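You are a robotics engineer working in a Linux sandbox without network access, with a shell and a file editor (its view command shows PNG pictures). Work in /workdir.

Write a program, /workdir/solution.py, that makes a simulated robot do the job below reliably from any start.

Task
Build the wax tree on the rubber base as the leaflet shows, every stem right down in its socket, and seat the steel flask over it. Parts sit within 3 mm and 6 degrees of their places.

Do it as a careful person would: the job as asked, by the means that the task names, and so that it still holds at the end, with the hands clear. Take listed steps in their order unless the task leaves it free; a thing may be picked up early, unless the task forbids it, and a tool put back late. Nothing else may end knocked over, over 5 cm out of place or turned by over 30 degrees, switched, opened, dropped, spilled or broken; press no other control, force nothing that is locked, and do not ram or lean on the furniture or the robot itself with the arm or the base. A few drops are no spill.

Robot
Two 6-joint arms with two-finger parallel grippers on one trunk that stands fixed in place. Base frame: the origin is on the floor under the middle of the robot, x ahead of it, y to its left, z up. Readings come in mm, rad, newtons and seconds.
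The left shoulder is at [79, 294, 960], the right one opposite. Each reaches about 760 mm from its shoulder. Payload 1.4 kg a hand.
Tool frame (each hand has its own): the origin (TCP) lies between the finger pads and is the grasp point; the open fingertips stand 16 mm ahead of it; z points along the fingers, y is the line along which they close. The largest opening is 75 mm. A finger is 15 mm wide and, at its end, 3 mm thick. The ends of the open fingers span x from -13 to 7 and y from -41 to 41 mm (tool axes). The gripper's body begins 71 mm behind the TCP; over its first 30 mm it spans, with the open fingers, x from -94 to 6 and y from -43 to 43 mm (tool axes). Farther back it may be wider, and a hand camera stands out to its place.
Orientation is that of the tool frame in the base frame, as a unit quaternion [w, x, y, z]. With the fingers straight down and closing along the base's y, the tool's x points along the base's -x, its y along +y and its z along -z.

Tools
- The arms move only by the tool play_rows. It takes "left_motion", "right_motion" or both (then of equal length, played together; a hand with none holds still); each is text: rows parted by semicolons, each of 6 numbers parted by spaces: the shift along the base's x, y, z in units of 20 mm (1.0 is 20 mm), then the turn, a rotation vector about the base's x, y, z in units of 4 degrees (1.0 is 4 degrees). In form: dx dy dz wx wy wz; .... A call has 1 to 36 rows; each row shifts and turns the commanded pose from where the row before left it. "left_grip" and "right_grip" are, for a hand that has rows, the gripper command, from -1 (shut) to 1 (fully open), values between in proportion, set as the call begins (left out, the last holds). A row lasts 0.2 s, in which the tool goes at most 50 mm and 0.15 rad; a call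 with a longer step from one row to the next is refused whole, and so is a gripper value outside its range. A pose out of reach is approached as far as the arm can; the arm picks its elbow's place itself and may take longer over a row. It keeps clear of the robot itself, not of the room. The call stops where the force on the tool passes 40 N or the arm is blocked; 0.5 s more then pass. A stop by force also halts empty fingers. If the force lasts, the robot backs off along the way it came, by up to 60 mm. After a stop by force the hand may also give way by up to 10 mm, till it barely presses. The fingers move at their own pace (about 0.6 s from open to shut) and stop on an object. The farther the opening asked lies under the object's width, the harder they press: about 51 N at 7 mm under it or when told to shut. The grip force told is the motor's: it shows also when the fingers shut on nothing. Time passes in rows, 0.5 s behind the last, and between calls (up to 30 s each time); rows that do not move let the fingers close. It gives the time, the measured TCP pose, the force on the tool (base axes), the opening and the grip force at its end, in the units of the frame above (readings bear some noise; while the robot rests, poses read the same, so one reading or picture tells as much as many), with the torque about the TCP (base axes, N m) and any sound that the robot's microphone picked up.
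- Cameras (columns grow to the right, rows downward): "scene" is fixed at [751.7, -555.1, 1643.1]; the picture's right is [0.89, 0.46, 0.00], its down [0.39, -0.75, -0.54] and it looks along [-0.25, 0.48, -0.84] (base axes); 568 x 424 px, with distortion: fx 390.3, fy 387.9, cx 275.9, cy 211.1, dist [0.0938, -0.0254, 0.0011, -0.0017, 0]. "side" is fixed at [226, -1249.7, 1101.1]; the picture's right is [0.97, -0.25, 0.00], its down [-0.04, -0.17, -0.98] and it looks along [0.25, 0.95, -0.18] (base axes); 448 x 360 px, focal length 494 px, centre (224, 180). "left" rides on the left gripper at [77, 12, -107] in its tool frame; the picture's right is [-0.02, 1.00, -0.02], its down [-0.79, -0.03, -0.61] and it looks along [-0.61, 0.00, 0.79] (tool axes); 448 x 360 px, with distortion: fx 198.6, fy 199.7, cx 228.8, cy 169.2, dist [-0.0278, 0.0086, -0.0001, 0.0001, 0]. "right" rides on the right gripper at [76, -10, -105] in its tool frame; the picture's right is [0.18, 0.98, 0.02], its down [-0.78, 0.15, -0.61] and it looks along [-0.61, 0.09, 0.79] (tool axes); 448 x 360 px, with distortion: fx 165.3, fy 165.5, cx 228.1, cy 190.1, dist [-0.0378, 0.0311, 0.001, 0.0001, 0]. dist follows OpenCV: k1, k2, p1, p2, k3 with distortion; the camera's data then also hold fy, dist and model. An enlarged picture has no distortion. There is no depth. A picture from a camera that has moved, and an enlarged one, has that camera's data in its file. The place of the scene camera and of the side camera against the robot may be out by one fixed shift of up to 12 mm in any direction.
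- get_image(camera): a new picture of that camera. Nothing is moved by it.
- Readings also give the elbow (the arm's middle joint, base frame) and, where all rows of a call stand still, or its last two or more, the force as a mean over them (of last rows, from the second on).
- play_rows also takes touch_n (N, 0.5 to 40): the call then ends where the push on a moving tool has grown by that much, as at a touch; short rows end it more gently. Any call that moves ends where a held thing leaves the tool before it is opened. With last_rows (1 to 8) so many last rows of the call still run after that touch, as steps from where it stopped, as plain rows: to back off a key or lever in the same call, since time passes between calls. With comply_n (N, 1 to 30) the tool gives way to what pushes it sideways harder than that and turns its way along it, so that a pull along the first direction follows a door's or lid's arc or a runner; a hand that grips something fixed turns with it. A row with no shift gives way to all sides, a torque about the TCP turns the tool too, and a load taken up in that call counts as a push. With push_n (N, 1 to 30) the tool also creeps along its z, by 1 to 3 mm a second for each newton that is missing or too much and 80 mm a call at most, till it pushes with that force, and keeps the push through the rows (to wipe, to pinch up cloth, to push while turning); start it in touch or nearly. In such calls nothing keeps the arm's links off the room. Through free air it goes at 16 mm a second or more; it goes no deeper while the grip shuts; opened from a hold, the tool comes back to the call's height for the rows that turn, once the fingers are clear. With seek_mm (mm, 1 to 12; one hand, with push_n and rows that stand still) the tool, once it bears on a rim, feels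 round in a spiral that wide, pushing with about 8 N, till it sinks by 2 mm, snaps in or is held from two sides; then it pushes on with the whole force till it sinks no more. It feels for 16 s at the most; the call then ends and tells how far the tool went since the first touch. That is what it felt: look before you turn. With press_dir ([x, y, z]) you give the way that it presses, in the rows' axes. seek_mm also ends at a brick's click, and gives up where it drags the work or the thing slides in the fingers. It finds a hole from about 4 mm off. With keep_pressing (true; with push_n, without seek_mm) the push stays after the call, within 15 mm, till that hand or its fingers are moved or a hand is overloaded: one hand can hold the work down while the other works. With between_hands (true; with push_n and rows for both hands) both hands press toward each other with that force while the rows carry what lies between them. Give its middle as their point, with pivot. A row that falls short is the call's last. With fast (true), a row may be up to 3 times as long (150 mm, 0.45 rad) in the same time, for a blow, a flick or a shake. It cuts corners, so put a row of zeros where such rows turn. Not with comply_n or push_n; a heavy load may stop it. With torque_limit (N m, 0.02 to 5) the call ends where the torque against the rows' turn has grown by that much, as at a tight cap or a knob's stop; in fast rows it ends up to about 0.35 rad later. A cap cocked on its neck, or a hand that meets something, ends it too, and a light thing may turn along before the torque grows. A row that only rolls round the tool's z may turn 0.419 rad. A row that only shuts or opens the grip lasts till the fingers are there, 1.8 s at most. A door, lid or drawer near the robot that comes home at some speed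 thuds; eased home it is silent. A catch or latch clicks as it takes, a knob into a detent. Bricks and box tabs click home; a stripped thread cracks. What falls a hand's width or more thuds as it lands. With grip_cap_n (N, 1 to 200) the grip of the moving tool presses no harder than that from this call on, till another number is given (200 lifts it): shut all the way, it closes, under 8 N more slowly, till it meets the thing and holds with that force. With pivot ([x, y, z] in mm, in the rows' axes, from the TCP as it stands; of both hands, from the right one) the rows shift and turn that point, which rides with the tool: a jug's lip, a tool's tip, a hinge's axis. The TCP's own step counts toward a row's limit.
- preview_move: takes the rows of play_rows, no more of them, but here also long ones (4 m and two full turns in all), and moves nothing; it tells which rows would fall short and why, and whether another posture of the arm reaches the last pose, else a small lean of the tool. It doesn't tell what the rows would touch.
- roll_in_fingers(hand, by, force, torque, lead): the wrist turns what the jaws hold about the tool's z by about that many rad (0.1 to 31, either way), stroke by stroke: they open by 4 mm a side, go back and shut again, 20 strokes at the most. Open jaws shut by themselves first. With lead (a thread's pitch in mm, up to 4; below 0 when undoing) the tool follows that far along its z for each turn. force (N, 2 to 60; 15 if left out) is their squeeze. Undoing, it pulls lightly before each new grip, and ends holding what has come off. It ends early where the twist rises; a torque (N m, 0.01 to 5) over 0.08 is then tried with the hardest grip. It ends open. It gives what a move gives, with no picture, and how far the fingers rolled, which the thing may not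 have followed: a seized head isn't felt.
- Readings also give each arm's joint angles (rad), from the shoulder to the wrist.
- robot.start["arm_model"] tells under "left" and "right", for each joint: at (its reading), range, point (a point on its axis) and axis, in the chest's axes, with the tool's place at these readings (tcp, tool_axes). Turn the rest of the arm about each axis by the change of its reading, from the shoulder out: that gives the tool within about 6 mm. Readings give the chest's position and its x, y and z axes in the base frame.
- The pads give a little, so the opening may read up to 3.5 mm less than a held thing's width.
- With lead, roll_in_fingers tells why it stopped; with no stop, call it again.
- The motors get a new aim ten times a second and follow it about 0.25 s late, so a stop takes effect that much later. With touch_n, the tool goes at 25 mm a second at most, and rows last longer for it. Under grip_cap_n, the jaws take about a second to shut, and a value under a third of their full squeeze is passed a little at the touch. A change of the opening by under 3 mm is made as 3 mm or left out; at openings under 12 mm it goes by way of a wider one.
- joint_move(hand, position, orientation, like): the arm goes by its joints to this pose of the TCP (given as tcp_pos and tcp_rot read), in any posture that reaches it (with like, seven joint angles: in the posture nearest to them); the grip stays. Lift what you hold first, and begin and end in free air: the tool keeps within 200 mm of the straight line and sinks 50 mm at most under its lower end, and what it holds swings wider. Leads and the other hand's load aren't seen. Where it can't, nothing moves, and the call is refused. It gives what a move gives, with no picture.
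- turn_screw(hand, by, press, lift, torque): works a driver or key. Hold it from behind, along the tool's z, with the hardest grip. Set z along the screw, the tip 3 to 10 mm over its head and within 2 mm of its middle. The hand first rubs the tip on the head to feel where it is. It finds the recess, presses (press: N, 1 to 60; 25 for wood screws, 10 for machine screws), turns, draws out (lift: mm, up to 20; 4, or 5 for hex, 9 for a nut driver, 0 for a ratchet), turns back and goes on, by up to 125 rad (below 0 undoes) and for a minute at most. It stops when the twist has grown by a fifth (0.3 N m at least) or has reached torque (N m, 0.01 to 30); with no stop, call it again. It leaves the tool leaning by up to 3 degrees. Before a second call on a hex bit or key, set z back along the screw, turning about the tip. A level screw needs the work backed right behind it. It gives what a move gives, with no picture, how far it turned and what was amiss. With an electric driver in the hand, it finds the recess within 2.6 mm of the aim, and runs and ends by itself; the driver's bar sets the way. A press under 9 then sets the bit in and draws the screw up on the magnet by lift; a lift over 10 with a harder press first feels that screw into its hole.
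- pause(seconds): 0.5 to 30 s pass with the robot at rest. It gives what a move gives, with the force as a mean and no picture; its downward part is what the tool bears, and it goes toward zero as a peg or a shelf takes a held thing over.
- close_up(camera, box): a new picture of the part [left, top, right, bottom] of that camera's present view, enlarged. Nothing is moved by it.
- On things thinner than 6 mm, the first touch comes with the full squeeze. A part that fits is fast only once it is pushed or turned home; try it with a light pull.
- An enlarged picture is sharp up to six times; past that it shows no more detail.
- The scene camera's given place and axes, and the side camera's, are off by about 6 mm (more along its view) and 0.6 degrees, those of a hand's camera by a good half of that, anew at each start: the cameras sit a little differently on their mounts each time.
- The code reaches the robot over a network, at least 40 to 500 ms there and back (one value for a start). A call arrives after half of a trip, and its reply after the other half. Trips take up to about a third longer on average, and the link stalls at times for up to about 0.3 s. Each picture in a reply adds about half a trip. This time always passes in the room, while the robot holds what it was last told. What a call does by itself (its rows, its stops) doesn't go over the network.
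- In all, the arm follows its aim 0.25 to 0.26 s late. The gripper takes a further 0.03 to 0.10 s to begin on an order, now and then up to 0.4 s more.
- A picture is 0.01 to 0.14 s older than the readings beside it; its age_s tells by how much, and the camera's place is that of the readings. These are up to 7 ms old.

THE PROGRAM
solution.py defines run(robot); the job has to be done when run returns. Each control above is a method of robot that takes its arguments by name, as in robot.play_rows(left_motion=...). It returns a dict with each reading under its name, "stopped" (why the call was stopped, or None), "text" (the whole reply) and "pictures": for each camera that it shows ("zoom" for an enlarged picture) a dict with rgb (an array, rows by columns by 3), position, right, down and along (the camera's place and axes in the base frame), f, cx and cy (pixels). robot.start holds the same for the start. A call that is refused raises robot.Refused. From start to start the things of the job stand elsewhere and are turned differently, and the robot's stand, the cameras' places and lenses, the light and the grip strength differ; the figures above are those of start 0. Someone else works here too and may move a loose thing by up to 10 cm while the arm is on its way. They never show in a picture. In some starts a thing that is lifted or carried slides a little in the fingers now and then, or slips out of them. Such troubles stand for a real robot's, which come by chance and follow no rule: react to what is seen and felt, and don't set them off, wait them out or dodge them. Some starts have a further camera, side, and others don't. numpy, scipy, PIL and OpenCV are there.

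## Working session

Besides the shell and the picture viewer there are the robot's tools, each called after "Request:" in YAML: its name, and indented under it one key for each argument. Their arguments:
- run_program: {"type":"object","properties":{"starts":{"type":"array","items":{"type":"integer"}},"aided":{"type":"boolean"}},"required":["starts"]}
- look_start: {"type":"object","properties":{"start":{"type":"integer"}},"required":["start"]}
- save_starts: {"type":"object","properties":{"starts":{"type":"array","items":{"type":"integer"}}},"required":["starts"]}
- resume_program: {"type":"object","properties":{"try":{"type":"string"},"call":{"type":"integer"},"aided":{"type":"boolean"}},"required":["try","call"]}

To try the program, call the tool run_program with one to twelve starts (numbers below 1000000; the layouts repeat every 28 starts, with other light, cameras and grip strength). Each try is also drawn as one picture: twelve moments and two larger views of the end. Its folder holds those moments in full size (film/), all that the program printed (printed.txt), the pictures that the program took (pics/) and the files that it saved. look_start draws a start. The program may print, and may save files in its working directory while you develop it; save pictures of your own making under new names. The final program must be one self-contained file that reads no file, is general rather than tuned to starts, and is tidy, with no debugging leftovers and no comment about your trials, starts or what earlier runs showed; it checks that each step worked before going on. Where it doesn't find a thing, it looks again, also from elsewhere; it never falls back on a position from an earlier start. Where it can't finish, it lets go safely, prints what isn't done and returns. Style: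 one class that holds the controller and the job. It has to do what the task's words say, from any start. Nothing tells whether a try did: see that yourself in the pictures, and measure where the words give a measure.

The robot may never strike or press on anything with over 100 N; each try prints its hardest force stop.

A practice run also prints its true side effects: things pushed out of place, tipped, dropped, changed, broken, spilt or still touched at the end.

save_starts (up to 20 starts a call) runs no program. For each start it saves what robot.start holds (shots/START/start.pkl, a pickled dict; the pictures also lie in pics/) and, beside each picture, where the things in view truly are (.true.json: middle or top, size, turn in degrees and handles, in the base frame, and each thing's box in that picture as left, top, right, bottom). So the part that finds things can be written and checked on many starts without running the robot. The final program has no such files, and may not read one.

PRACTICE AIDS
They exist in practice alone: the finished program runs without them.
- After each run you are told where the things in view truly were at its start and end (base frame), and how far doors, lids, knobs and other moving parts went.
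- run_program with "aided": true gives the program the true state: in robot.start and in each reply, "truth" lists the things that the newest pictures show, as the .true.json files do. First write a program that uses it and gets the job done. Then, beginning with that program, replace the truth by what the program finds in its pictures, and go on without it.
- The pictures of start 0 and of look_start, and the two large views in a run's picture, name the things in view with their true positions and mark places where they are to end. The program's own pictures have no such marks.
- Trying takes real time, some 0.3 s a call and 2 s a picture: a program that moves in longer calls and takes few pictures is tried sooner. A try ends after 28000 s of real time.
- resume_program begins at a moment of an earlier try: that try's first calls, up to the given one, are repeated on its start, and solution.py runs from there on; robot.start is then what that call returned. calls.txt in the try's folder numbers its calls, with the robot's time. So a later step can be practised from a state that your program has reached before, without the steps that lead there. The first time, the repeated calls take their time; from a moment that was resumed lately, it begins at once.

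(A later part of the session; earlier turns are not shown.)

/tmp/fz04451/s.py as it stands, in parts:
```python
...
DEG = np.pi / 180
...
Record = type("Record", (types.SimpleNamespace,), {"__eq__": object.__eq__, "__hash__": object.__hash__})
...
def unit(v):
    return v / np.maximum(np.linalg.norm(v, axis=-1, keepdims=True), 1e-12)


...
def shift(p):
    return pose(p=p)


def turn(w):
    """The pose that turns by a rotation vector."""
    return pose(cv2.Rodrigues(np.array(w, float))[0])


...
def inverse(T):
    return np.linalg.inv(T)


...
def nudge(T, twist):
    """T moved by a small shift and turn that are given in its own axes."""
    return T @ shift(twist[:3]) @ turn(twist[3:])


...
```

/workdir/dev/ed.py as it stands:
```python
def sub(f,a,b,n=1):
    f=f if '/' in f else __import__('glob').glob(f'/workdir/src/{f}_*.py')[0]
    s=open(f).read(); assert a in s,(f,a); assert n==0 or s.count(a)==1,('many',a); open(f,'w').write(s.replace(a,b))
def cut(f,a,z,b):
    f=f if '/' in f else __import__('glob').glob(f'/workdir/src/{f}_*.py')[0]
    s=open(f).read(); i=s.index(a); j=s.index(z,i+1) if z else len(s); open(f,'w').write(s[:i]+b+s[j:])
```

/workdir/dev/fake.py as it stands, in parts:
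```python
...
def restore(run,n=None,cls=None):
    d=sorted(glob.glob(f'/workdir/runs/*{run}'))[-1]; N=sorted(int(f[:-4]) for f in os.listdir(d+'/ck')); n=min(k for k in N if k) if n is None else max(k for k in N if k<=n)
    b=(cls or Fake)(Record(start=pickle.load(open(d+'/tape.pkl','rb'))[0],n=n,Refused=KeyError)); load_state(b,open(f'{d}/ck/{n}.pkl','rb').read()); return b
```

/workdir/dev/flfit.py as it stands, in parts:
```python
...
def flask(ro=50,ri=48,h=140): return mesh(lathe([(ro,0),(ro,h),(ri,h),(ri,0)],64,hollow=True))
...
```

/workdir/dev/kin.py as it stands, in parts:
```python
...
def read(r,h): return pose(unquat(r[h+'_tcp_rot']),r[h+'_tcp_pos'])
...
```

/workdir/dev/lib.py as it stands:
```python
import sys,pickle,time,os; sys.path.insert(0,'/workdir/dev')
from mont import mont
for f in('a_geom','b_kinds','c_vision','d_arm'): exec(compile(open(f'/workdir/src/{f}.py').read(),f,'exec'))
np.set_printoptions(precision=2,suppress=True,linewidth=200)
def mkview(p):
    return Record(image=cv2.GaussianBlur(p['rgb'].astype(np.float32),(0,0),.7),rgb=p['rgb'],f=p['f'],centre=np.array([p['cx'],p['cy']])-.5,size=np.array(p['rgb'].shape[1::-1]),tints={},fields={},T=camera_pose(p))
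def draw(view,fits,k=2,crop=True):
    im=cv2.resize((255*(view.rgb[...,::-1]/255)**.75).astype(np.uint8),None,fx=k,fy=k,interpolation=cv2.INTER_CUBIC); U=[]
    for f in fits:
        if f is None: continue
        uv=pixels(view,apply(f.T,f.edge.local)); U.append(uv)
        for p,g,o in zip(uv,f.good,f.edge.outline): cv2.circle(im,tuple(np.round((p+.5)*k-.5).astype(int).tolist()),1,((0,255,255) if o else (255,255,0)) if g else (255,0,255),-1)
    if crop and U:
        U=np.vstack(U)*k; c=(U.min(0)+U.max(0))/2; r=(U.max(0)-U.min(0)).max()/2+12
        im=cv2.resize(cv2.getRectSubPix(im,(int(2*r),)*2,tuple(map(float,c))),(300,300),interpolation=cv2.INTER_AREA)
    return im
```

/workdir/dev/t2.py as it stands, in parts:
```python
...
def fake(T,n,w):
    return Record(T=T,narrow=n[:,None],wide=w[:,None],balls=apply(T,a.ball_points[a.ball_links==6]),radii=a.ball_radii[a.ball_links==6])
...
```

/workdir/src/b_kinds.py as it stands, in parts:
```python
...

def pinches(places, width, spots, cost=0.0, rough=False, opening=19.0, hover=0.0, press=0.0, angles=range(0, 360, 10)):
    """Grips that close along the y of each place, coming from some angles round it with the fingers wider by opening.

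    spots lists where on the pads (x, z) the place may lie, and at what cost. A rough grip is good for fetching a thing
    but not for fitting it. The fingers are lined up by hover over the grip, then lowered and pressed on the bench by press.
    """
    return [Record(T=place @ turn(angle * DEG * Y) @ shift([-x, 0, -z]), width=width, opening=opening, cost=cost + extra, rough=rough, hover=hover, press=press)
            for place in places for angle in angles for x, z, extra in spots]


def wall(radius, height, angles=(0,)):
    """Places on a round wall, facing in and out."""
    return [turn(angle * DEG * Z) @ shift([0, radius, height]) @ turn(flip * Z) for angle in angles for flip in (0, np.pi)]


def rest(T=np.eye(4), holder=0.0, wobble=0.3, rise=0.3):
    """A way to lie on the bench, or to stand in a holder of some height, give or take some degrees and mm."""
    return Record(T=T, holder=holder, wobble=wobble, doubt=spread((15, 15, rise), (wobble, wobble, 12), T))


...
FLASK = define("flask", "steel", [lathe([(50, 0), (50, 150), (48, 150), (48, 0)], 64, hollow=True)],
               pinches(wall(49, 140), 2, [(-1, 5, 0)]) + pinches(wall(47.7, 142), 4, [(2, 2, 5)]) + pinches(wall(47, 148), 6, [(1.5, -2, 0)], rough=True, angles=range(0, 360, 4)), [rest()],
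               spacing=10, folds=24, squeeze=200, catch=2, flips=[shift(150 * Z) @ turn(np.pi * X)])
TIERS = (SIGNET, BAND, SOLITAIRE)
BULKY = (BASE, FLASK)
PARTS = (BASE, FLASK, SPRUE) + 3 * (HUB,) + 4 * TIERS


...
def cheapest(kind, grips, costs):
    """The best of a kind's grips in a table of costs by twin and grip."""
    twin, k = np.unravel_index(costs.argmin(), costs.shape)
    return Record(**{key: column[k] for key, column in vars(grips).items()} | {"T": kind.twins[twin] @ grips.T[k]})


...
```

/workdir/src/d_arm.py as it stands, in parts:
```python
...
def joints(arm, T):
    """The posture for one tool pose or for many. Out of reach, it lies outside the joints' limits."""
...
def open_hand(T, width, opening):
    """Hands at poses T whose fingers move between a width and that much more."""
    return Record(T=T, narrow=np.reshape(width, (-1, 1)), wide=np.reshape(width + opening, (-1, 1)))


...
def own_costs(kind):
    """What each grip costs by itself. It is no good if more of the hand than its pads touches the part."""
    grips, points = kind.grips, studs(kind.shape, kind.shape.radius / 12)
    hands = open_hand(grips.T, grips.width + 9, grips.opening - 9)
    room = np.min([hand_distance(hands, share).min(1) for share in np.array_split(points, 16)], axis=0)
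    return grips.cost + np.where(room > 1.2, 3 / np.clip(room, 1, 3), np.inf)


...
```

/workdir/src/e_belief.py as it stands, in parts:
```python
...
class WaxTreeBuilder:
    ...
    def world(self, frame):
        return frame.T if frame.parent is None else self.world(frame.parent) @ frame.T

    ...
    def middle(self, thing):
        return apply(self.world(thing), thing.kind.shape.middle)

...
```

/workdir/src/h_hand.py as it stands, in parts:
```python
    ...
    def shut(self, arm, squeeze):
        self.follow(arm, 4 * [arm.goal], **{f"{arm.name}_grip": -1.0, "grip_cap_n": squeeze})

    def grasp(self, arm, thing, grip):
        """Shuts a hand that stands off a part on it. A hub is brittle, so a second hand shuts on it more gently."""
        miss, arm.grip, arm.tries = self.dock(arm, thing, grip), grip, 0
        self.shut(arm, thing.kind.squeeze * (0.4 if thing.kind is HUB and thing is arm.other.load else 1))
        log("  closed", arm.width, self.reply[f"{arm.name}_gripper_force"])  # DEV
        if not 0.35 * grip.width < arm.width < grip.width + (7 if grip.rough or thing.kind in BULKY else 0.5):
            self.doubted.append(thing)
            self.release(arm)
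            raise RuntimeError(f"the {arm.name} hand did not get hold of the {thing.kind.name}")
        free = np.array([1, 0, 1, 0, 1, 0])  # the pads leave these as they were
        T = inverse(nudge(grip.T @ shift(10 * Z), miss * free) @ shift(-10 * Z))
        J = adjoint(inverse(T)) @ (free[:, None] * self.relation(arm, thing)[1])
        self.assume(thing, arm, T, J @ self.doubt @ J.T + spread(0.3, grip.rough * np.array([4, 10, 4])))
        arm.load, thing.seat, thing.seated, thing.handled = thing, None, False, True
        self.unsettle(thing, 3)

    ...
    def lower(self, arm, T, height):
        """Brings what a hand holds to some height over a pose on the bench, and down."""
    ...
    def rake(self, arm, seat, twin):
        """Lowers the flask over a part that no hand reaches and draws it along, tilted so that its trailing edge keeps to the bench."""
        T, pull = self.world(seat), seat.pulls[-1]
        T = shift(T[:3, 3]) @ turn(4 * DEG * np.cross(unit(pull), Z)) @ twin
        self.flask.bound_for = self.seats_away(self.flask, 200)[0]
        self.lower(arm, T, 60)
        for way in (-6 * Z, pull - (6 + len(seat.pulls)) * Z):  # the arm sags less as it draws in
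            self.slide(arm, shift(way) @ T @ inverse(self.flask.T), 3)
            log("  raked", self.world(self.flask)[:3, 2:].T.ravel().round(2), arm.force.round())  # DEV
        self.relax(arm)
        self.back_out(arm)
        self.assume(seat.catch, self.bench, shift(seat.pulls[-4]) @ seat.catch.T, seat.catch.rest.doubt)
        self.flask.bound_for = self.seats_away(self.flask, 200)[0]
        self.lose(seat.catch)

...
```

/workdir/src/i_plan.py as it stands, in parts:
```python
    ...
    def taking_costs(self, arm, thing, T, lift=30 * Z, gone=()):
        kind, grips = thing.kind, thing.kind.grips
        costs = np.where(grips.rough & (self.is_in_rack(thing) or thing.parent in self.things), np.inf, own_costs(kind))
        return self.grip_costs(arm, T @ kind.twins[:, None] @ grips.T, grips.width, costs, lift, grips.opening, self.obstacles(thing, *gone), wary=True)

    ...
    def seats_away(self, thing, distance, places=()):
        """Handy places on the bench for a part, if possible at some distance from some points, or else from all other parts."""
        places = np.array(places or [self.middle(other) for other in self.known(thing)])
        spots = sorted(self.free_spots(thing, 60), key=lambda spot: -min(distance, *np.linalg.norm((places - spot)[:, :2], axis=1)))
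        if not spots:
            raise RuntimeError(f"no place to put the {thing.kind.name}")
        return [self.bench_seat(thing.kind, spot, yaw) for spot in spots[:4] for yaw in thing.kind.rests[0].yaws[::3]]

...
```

View /workdir/v/a.png

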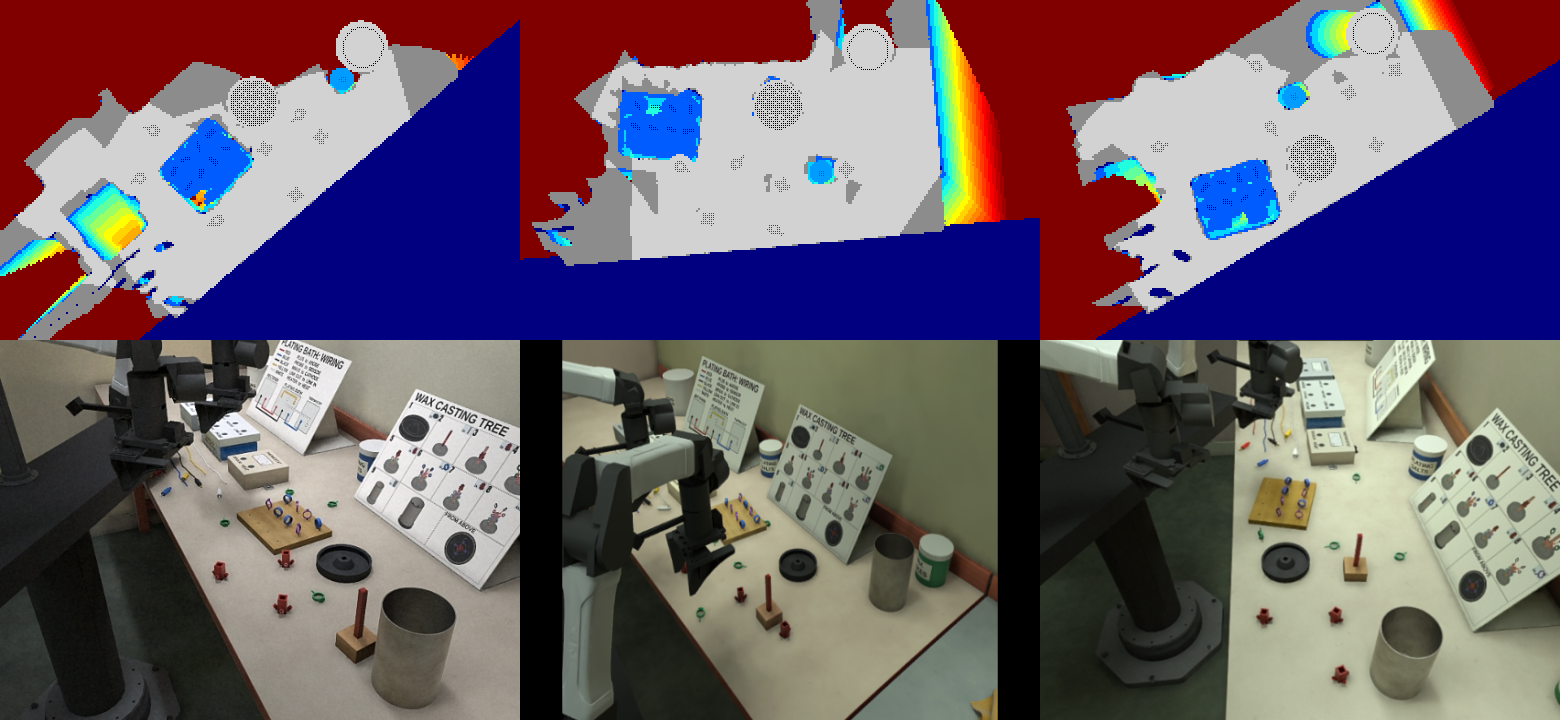

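```bash
cd /workdir; export OMP_NUM_THREADS=1 OPENBLAS_NUM_THREADS=1; cat > /tmp/e1.py <<'EOF'
exec(open('/workdir/dev/ed.py').read())
cut('b','def pinches(','def wall(','''def pinches(places, width, spots, cost=0.0, rough=False, opening=19.0, hover=0.0, press=0.0, angles=range(0, 360, 10), askew=0):
    """Grips that close along the y of each place, coming from some angles round it with the fingers wider by opening.

    spots lists where on the pads (x, z) the place may lie, and at what cost. A rough grip is good for fetching a thing
    but not for fitting it. The fingers are lined up by hover over the grip, then lowered and pressed on the bench by press.
    Fingers that are set askew, about the place's z, swing the thing into line as they shut.
    """
    swing = turn(askew * DEG * Z)
    tools = [(turn(angle * DEG * Y) @ shift([-x, 0, -z]), extra) for angle in angles for x, z, extra in spots]
    return [Record(T=place @ swing @ T, swing=inverse(T) @ swing @ T, width=width, opening=opening, cost=cost + extra, rough=rough, hover=hover, press=press)
            for place in places for T, extra in tools]


''')
sub('b',''' + pinches(wall(47, 148), 6, [(1.5, -2, 0)], rough=True, angles=range(0, 360, 4)), [rest()],
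''','''
               + pinches(wall(47, 148), 6, [(1.5, -2, 0)], rough=True, angles=range(0, 360, 4))
               + [grip for askew in (-38, -28, -16, 16, 28, 38) for grip in  # these reach farthest
                  pinches(wall(47, 148), 6, [(1.5, -2, 0)], abs(askew) / 3, True, 19 + 0.7 * abs(askew), angles=(108, 112, 248, 252), askew=askew)],
               [rest()],
''')
sub('d','''    hands = open_hand(grips.T, grips.width + 9, grips.opening - 9)
''','''    spare = np.minimum(grips.opening - 9, 10)
    hands = open_hand(grips.T, grips.width + grips.opening - spare, spare)
''')
sub('h','''        T = inverse(nudge(grip.T @ shift(10 * Z), miss * free) @ shift(-10 * Z))''','''        T = grip.swing @ inverse(nudge(grip.T @ shift(10 * Z), miss * free) @ shift(-10 * Z))''')
sub('h','''        self.flask.bound_for = self.seats_away(self.flask, 200)[0]
        self.lower(arm, T, 60)''','''        self.lower(arm, T, 60)''')
EOF
python3 /tmp/e1.py; cat > /tmp/m.py <<'EOF'
exec(open('/workdir/dev/fake.py').read())
b=restore('060_start119',1700); f=b.flask; arm=b.arms[1]; print(b.taking_costs(arm,f,b.world(f),45*Z).min()); b.clutter*=0; u=unit((b.middle(f)-arm.foot)*[1,1,0])
print(own_costs(FLASK)[-48:].round().reshape(6,8).tolist())
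for r in range(730,800,10):
    T=shift(arm.foot*[1,1,0]+r*u+b.bench.T[2,3]*Z); c=b.taking_costs(arm,f,T,45*Z); g=cheapest(FLASK,FLASK.grips,c)
    print(r,c.min().round(1),g.opening,round(np.arcsin(-(T@g.T)[2,2])/DEG),joints(arm,T@g.T).round(2))
EOF
python3 /tmp/m.py
```

```text
inf
[[inf, inf, inf, inf, 14.0, 14.0, inf, inf], [inf, 12.0, inf, inf, 10.0, 10.0, inf, inf], [inf, 6.0, inf, inf, 6.0, 6.0, inf, inf], [6.0, 6.0, inf, inf, inf, 6.0, inf, inf], [11.0, 11.0, inf, inf, inf, 12.0, inf, inf], [inf, inf, inf, inf, inf, inf, inf, inf]]
730 3.0 19.0 18 [ 0.12 -0.4   0.6   0.14 -0.36  0.12]
740 3.9 19.0 18 [ 0.12 -0.32  0.45  0.21 -0.36  0.12]
750 14.4 38.599999999999994 22 [ 0.12 -0.35  0.45  0.29  0.16 -0.07]
760 inf 19.0 -90 [ 0.18  1.6  -2.49 -0.68  0.   -0.18]
770 inf 19.0 -90 [ 0.18  1.64 -2.6  -0.61  0.   -0.18]
780 inf 19.0 -90 [ 0.18  1.67 -2.7  -0.53  0.   -0.18]
790 inf 19.0 -90 [ 0.18  1.68 -2.81 -0.44  0.   -0.18]
```

```bash
cd /workdir && ls && wc -l src/*.py
```

```text
__pycache__
data
dev
final.py
fz.sh
lg.sh
mk.sh
pics
rs.sh
runs
shots
solution.py
src
src_030
src_034
src_035
src_037
src_038
src_042
src_049
src_050
src_057
start0
tr.sh
v
   152 src/a_geom.py
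   195 src/b_kinds.py
   268 src/c_vision.py
   343 src/d_arm.py
   172 src/e_belief.py
   339 src/f_look.py
   155 src/g_move.py
   353 src/h_hand.py
   218 src/i_plan.py
   297 src/j_job.py
  2492 total
```

```bash
cd /workdir && cat src/a_geom.py src/b_kinds.py
```

```text
import contextlib
import copy
import functools
import itertools
import types

import cv2
import numpy as np
from scipy.linalg import block_diag
from scipy.optimize import linear_sum_assignment
from scipy.spatial import ConvexHull, KDTree
from scipy.spatial.transform import Rotation

DEG = np.pi / 180
X, Y, Z = np.eye(3)
Record = type("Record", (types.SimpleNamespace,), {"__eq__": object.__eq__, "__hash__": object.__hash__})


# ---------------------------------------------------------------- rigid motions

def unit(v):
    return v / np.maximum(np.linalg.norm(v, axis=-1, keepdims=True), 1e-12)


def skew(v):
    return np.array([[0, -v[2], v[1]], [v[2], 0, -v[0]], [-v[1], v[0], 0]])


def pose(R=np.eye(3), p=(0, 0, 0)):
    T = np.eye(4)
    T[:3, :3], T[:3, 3] = R, p
    return T


def shift(p):
    return pose(p=p)


def turn(w):
    """The pose that turns by a rotation vector."""
    return pose(cv2.Rodrigues(np.array(w, float))[0])


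def rotvec(T):
    return Rotation.from_matrix(T[..., :3, :3]).as_rotvec()


def inverse(T):
    return np.linalg.inv(T)


def apply(T, points):
    """Points moved by one pose, or by each of several poses."""
    return np.asarray(points) @ np.swapaxes(T[..., :3, :3], -1, -2) + (T[:3, 3] if T.ndim == 2 else T[:, None, :3, 3])


def nudge(T, twist):
    """T moved by a small shift and turn that are given in its own axes."""
    return T @ shift(twist[:3]) @ turn(twist[3:])


def difference(A, B):
    """The nudge that takes A to B."""
    T = inverse(A) @ B
    return np.r_[T[:3, 3], rotvec(T)]


def adjoint(T):
    R = T[:3, :3]
    return np.block([[R, skew(T[:3, 3]) @ R], [np.zeros((3, 3)), R]])


def between(A, B, share):
    """The pose that lies this share of the straight way from A to B."""
    R = turn(share * rotvec(B @ inverse(A)))[:3, :3] @ A[:3, :3]
    return pose(R, A[:3, 3] + share * (B[:3, 3] - A[:3, 3]))


def gap(A, B):
    """Distance (mm) and angle (rad) between two poses."""
    return np.linalg.norm(A[:3, 3] - B[:3, 3]), np.linalg.norm(rotvec(A @ inverse(B)))


def spread(mm, degrees, T=np.eye(4)):
    """Covariance of a pose T from its standard deviations along and about the axes that T is given in."""
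    root = np.kron(np.eye(2), T[:3, :3].T) * np.r_[np.ones(3) * mm, np.ones(3) * degrees * DEG]
    return root @ root.T


# ---------------------------------------------------------------- shapes

def loft(loops, hollow=False):
    """Closed surface through loops of points: capped, or joined end to end if hollow."""
    loops = np.asarray(loops, float)
    k, n = loops.shape[:2]
    faces = []
    for a, i in itertools.product(range(k if hollow else k - 1), range(n)):
        b, j = (a + 1) % k, (i + 1) % n
        faces += [(a * n + i, a * n + j, b * n + j), (a * n + i, b * n + j, b * n + i)]
    if not hollow:
        last = (k - 1) * n
        for i in range(1, n - 1):
            faces += [(0, i + 1, i), (last, last + i, last + i + 1)]
    points, faces = loops.reshape(-1, 3), np.array(faces)
    return points, faces if np.linalg.det(points[faces]).sum() > 0 else faces[:, ::-1]


def lathe(profile, sides, T=np.eye(4), hollow=False, oval=1.0):
    """A (radius, height) profile turned about z. With 4 sides the radius is half a square's width."""
    angle = (np.arange(sides) + 0.5) * 2 * np.pi / sides
    circle = np.c_[np.cos(angle), oval * np.sin(angle), 0 * angle] / np.cos(np.pi / sides) ** (1 if sides == 4 else 0.5)
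    return loft([apply(T, r * circle + z * Z) for r, z in profile], hollow)


def cuboid(low, high):
    corners = [(low[0], low[1]), (high[0], low[1]), (high[0], high[1]), (low[0], high[1])]
    return loft([[(x, y, z) for x, y in corners] for z in (low[2], high[2])])


def mesh(*solids):
    """Joins solids and lists each edge with its two faces."""
    starts = np.cumsum([0] + [len(points) for points, _ in solids])
    points = np.vstack([points for points, _ in solids])
    faces = np.vstack([faces + start for (_, faces), start in zip(solids, starts)])
    corners = points[faces]
    normals = unit(np.cross(corners[:, 1] - corners[:, 0], corners[:, 2] - corners[:, 0]))
    owner = {(f[i], f[(i + 1) % 3]): k for k, f in enumerate(faces.tolist()) for i in range(3)}
    edges = np.array([(a, b, k, owner[b, a]) for (a, b), k in owner.items() if a < b])
    bend = np.sum(normals[edges[:, 2]] * normals[edges[:, 3]], axis=1)
    edges, bend = edges[bend < 0.99999], bend[bend < 0.99999]
    middle = (points.min(0) + points.max(0)) / 2
    return Record(points=points, faces=faces, normals=normals, edges=edges, sharp=bend < np.cos(38 * DEG),
                  middle=middle, radius=np.linalg.norm(points - middle, axis=1).max())


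@functools.lru_cache
def studs(shape, spacing):
    """Points spread evenly over a shape's surface."""
    points = [shape.points]
    for corners in shape.points[shape.faces]:
        n = int(np.ptp(corners, axis=0).max() / spacing * 1.5) + 1
        points.append(np.array([(i, j, n - i - j) for i in range(n + 1) for j in range(n + 1 - i)]) @ corners / n)
    points = np.vstack(points)
    points = points[np.argsort(-np.linalg.norm(points - shape.middle, axis=1))]
    tree, keep = KDTree(points), np.ones(len(points), bool)
    for i, point in enumerate(points):
        if keep[i]:
            keep[tree.query_ball_point(point, 0.8 * spacing)] = False
            keep[i] = True
    return points[keep]


# ---------------------------------------------------------------- the parts (mm)

SOCKETS = [turn(k * 90 * DEG * Z) @ shift([15.11, 0, 13.64]) @ turn(35 * DEG * Y) for k in range(4)]
SOCKET_DEPTH = 7.5
HUB_HEIGHT = 34.0
BASE_HEIGHT = 22.0
SPRUE_LENGTH = 121.0
SPRUE_DEPTH = 16.0
RACK_HEIGHT = 17.0
DISH_HEIGHT = 6.2
FALL_HEIGHT = 7.0  # about how high over the bench a part that has fallen may lie
FINGER = np.array([(-71, -94, 26), (-56, -96, 26), (-52, -58.3, 25.5), (-25, -34.8, 13.7), (-10.2, -22.7, 7.7),
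                   (14, -4.5, 3.2), (16, -2, 2.7)])  # at each z: the least x and the thickness


def pinches(places, width, spots, cost=0.0, rough=False, opening=19.0, hover=0.0, press=0.0, angles=range(0, 360, 10), askew=0):
    """Grips that close along the y of each place, coming from some angles round it with the fingers wider by opening.

    spots lists where on the pads (x, z) the place may lie, and at what cost. A rough grip is good for fetching a thing
    but not for fitting it. The fingers are lined up by hover over the grip, then lowered and pressed on the bench by press.
    Fingers that are set askew, about the place's z, swing the thing into line as they shut.
    """
    swing = turn(askew * DEG * Z)
    tools = [(turn(angle * DEG * Y) @ shift([-x, 0, -z]), extra) for angle in angles for x, z, extra in spots]
    return [Record(T=place @ swing @ T, swing=inverse(T) @ swing @ T, width=width, opening=opening, cost=cost + extra, rough=rough, hover=hover, press=press)
            for place in places for T, extra in tools]


def wall(radius, height, angles=(0,)):
    """Places on a round wall, facing in and out."""
    return [turn(angle * DEG * Z) @ shift([0, radius, height]) @ turn(flip * Z) for angle in angles for flip in (0, np.pi)]


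def rest(T=np.eye(4), holder=0.0, wobble=0.3, rise=0.3):
    """A way to lie on the bench, or to stand in a holder of some height, give or take some degrees and mm."""
    return Record(T=T, holder=holder, wobble=wobble, doubt=spread((15, 15, rise), (wobble, wobble, 12), T))


def falls(shape, twins):
    """The ways in which a part may come to lie when it is dropped, on the bench or on something low."""
    corners, downs = shape.points[shape.faces], []
    points = shape.points - np.average(corners.sum(1) / 4, axis=0, weights=np.linalg.det(corners))
    for down in sorted(ConvexHull(points).equations[:, :3], key=lambda down: (points @ down).max()):
        tipped = unit(down + 0.15 * unit(np.cross(down, shape.normals[::3] + 0.01)))
        if (points @ tipped.T).max(0).min() > (points @ down).max() - 0.02 and all((twins[:, :3, :3] @ other @ down).max() < 0.95 for other in downs):
            downs.append(down)
            yield rest(pose(Rotation.align_vectors([-Z], [down])[0].as_matrix(), (FALL_HEIGHT + (shape.points @ down).max()) * Z), wobble=8, rise=8)


def table(grips):
    return Record(**{key: np.array([vars(grip)[key] for grip in grips]) for key in vars(grips[0])})


def define(name, colour, solids, grips, rests, spacing, folds, squeeze, catch, length=0.0, play=None, rolls=(), flips=()):
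    """A kind of part, with the ways to grip it and the ways in which it may lie on the bench.

    folds is its symmetry about z, flips are its other symmetries, and squeeze is the grip (N) that suits it. Its tip lies
    by length under its origin, and finds its way into a seat from as far off as catch. There it can still move by play.
    """
    shape, twins = mesh(*solids), np.array([flip @ turn(2 * np.pi * k / folds * Z) for flip in (pose(), *flips) for k in range(folds)])
    kind = Record(name=name, colour=colour, shape=shape, studs=studs(shape, spacing), twins=twins, rests=rests, falls=[*falls(shape, twins), *rolls],
                  squeeze=squeeze, catch=catch, play=play, tip=-length * Z, stem=6.5 - length if length else -np.inf, grips=table(grips))
    for way in kind.rests + kind.falls:
        half = 180 / (folds if abs(way.T[2, 2]) > 0.95 else 1)
        way.yaws = (np.arange(half, 3 * half, 15) % (2 * half) - half) * DEG
        hidden = np.array([-np.inf, -np.inf, way.holder - way.T[2, 3] if way.holder else -np.inf])
        way.seen = Record(colour=colour, stem=kind.stem, shape=mesh(*[(np.maximum(points, hidden + 0.01 * points * Z), faces) for points, faces in solids]))
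    return kind


def on_pad(points):
    """How far inside the edge of the pads some points of the tool's frame lie."""
    x, _, z = np.transpose(points)
    return np.min([7 - x, 0.8 * (x - np.interp(z, *FINGER.T[:2])), 16 - z, z + 10], axis=0)


def define_ring(name, colour, radius, width, rounding, head=(), head_width=0.0):
    """A ring pattern: its middle is the origin, its stem points down z, and y goes through its hole."""
    length = radius + 13
    corners = [(radius - rounding, 1), (8.65 + rounding, 1), (8.65 + rounding, -1), (radius - rounding, -1)]
    profile = [(r + rounding * np.cos(angle), side * (width / 2 - rounding) + rounding * np.sin(angle))
               for k, (r, side) in enumerate(corners) for angle in (k + np.arange(4) / 3) * 90 * DEG]
    solids = [lathe(profile, 32, turn(90 * DEG * X), hollow=True), *head,
              lathe([(1.17, -length), (1.47, 0.3 - length), (1.47, 1 - radius)], 12)]
    grips = pinches([pose()], width, [(5, 14, 0), (10, 11, 0.2), (2.5, 13, 0.1), (0, 15, 0.3), (4, 18, 0.8), (-4, 18, 1.2), (3, 21, 1.8)])
    if head:  # a head that is caught by the pads' edge is shot out like a pip
        depths = [on_pad(apply(inverse(grip.T), head[0][0])) for grip in grips]
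        grips = ([grip for grip, depth in zip(grips, depths) if depth.max() < -2]
                 + [Record(**vars(grip) | {"width": head_width}) for grip, depth in zip(grips, depths) if depth.mean() > 3.3])
    for angle, side in itertools.product([*range(-30, 46, 15)] + [-90] * (not head), (90, -90)):
        place = turn(angle * DEG * Y) @ shift((radius + 7) / 2 * X) @ turn(side * DEG * Z)
        grips += pinches([place], radius - 7, [(-1, 14, 0.3), (2, 13.8, 0), (5, 14.5, 0.3), (7.8, 13.6, 2)], 1 + 4 * (angle > 30), True, 10.5, hover=9)
    stem = shift((4.5 - length) * Z)
    for grip in pinches([stem @ turn(angle * DEG * Y) @ turn(90 * DEG * Z) for angle in (-12, 0, 12)], 3, [(-1, 14.5, 0), (2.5, 14.5, 0), (6, 14.8, 0)],
                        0, True, 12, hover=9, press=1.5):
        grip.T = shift(-np.clip(3.5 + on_pad(apply(inverse(grip.T), solids[0][0])).max(), 0, 2.5) * Z) @ grip.T  # keeps the pads off the ring
        side, skewness = inverse(grip.T)[:2, 2]
        grip.cost += (side < 0) * (6 + 50 * abs(skewness))  # under the fingers' sloping edge, the stem may be squeezed out
        grips.append(grip)
    grips += pinches([stem @ turn(angle * DEG * Z) for angle in range(0, 180, 20)], 3, [(1.5, 11, 0)], 1, True, 12, angles=range(0, 360, 15))
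    lean = max(head_width - width, 0) / 4 / radius
    rests = [rest(shift((width / 2 + radius * lean) * Z) @ turn((90 * DEG - lean) * X), wobble=1.5),
             rest(shift((length + 7) * Z), RACK_HEIGHT, 2, 1.5)]
    if head:
        rests.append(rest(shift(head[-1][0][:, 2].max() * Z) @ turn(np.pi * X)))
    rolls = [rest(shift((radius + FALL_HEIGHT) * Z) @ turn(angle * DEG * Y), wobble=10, rise=8) for angle in range(65, 181, 23)]
    return define(name, colour, solids, grips, rests, spacing=3, folds=2, squeeze=20, catch=1.0, length=length, rolls=rolls)


SIGNET = define_ring("signet ring", "green", 11.45, 6.1, 0.9, head_width=10.8, head=[
    lathe([(6.45, 10.27), (6.95, 10.77), (6.95, 12.95), (6.45, 13.45)], 20, oval=0.777)])
BAND = define_ring("wide band", "blue", 10.93, 7.9, 0.7)
SOLITAIRE = define_ring("solitaire", "purple", 10.35, 3.95, 0.6, head_width=6.7, head=[
    lathe([(2.95, 10.3), (3.35, 10.7), (3.35, 11.9)], 12),
    *[lathe([(0.65, 11.4), (0.65, 14.6)], 6, turn(k * 60 * DEG * Z) @ shift(2.6 * X)) for k in range(6)]])
HUB = define("hub", "red",
             [lathe([(8.05, 0), (8.05, HUB_HEIGHT), (6.0, HUB_HEIGHT), (5.15, 33.15), (5.15, 0)], 4, hollow=True),
              *[lathe([(3.57, -11), (3.57, 0), (2.45, 0), (1.6, -0.85), (1.6, -8)], 16, T) for T in SOCKETS]],
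             pinches([shift(29.5 * Z)], 16.1, [(1, 9, 0), (1, 13, 1.5)])
             + pinches([shift(30.5 * Z) @ turn(a * DEG * Z) for a in range(0, 90, 15)], 22, [(2, 14, 0)], 3, True, hover=9, angles=np.arange(0, 360, 1.5))
             + pinches([shift(17 * Z) @ turn(a * DEG * X) for a in (90, -90)], HUB_HEIGHT, [(0, 11, 0)], 8, True)  # the last three suit a fallen hub
             + pinches([shift(11.6 * Z)], 36, [(0, 8, 0)], 6, True)
             + pinches([turn(45 * DEG * Z) @ shift([x, 0, 12.3]) for x in (-10, 10)], 28, [(0, 8, 0)], 4, True),
             [rest()],
             spacing=3.5, folds=4, squeeze=8, catch=1.3, play=spread(0.15, (0.5, 0.5, 1.5)),
             rolls=[rest(shift(22 * Z) @ turn(tilt * DEG * Y) @ turn(roll * DEG * Z) @ shift(-15 * Z), wobble=12, rise=8)
                    for tilt, roll in ((30, 45), (60, 0), (65, 45), (85, 0), (125, 45), (145, 0))])
SPRUE = define("sprue", "red", [lathe([(4.15, 0), (4.95, 0.8), (4.95, SPRUE_LENGTH - 1.45), (3.5, SPRUE_LENGTH)], 4)],
               [grip for z, cost in ((70, 0), (90, 0.3), (110, 0.8))
                for grip in pinches([shift(z * Z)], 9.9, [(-2, 3, 0), (1, 12, 1.5)], cost)] + pinches([shift(55 * Z)], 9.9, [(1, 13, 0)], 20, True),
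               [rest(shift(4.95 * Z) @ turn(90 * DEG * X) @ shift(-60 * Z)), rest(shift(8 * Z), 28, 1, 1.5)],
               spacing=5, folds=4, squeeze=20, catch=0.9, play=spread((0.2, 0.2, 0.4), 1.2))
BASE = define("base", "black",
              [lathe([(56, 0.8), (56, 20), (53, 20), (50.5, 17.3), (50.5, DISH_HEIGHT), (22, DISH_HEIGHT), (13, BASE_HEIGHT)], 64),
               lathe([(5.05, BASE_HEIGHT - 1), (5.05, BASE_HEIGHT + 0.02)], 4)],
              pinches(wall(53.2, 16.5, range(0, 90, 15)), 5.5, [(1, 9, 0)]), [rest()],
              spacing=7, folds=4, squeeze=200, catch=5)
FLASK = define("flask", "steel", [lathe([(50, 0), (50, 150), (48, 150), (48, 0)], 64, hollow=True)],
               pinches(wall(49, 140), 2, [(-1, 5, 0)]) + pinches(wall(47.7, 142), 4, [(2, 2, 5)])
               + pinches(wall(47, 148), 6, [(1.5, -2, 0)], rough=True, angles=range(0, 360, 4))
               + [grip for askew in (-38, -28, -16, 16, 28, 38) for grip in  # these reach farthest
                  pinches(wall(47, 148), 6, [(1.5, -2, 0)], abs(askew) / 3, True, 19 + 0.7 * abs(askew), angles=(108, 112, 248, 252), askew=askew)],
               [rest()],
               spacing=10, folds=24, squeeze=200, catch=2, flips=[shift(150 * Z) @ turn(np.pi * X)])
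TIERS = (SIGNET, BAND, SOLITAIRE)
BULKY = (BASE, FLASK)
PARTS = (BASE, FLASK, SPRUE) + 3 * (HUB,) + 4 * TIERS


def make_seat(kind, parent, T, depth, clear=0.0):
    """A part's place on another. It goes in by depth, and is clear of the tree when lifted by clear."""
    return Record(kind=kind, parent=parent, T=T, depth=depth, clear=max(clear, depth))


@functools.cache
def sprue_seat(base):
    return make_seat(SPRUE, base, shift((BASE_HEIGHT - SPRUE_DEPTH) * Z), SPRUE_DEPTH)


@functools.cache
def hub_seat(sprue, tier):
    height = SPRUE_DEPTH + tier * HUB_HEIGHT
    return make_seat(HUB, sprue, shift(height * Z), SPRUE_LENGTH - height)


@functools.cache
def ring_seats(hub, kind):
    return [make_seat(kind, hub, T @ shift(-kind.tip - SOCKET_DEPTH * Z), SOCKET_DEPTH) for T in SOCKETS]


@functools.cache
def flask_seat(base):
    return make_seat(FLASK, base, shift(DISH_HEIGHT * Z), 14, 132)


def cheapest(kind, grips, costs):
    """The best of a kind's grips in a table of costs by twin and grip."""
    twin, k = np.unravel_index(costs.argmin(), costs.shape)
    return Record(**{key: column[k] for key, column in vars(grips).items()} | {"T": kind.twins[twin] @ grips.T[k]})


@functools.lru_cache
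def fingers(width, margin=0):
    """The two fingers at an opening, in the tool's frame, with a margin round the pads."""
    hollows = (4.8, 4.8, 2.5, 1.3, 0, 0, 0)
    return mesh(*[loft([[(x, side * (width / 2 + y), z) for x, y in ((7 + margin, inner), (7 + margin, outer), (least, outer), (least, inner))]
                        for (z, least, outer), inner in zip(FINGER + margin * np.array([1, -0.7, 0.3]), hollows)]) for side in (1, -1)])


@functools.lru_cache
def holder(height):
    """The wood round a part that stands in a holder."""
    return mesh(cuboid((-21, -21, 0), (21, 21, height)))
```

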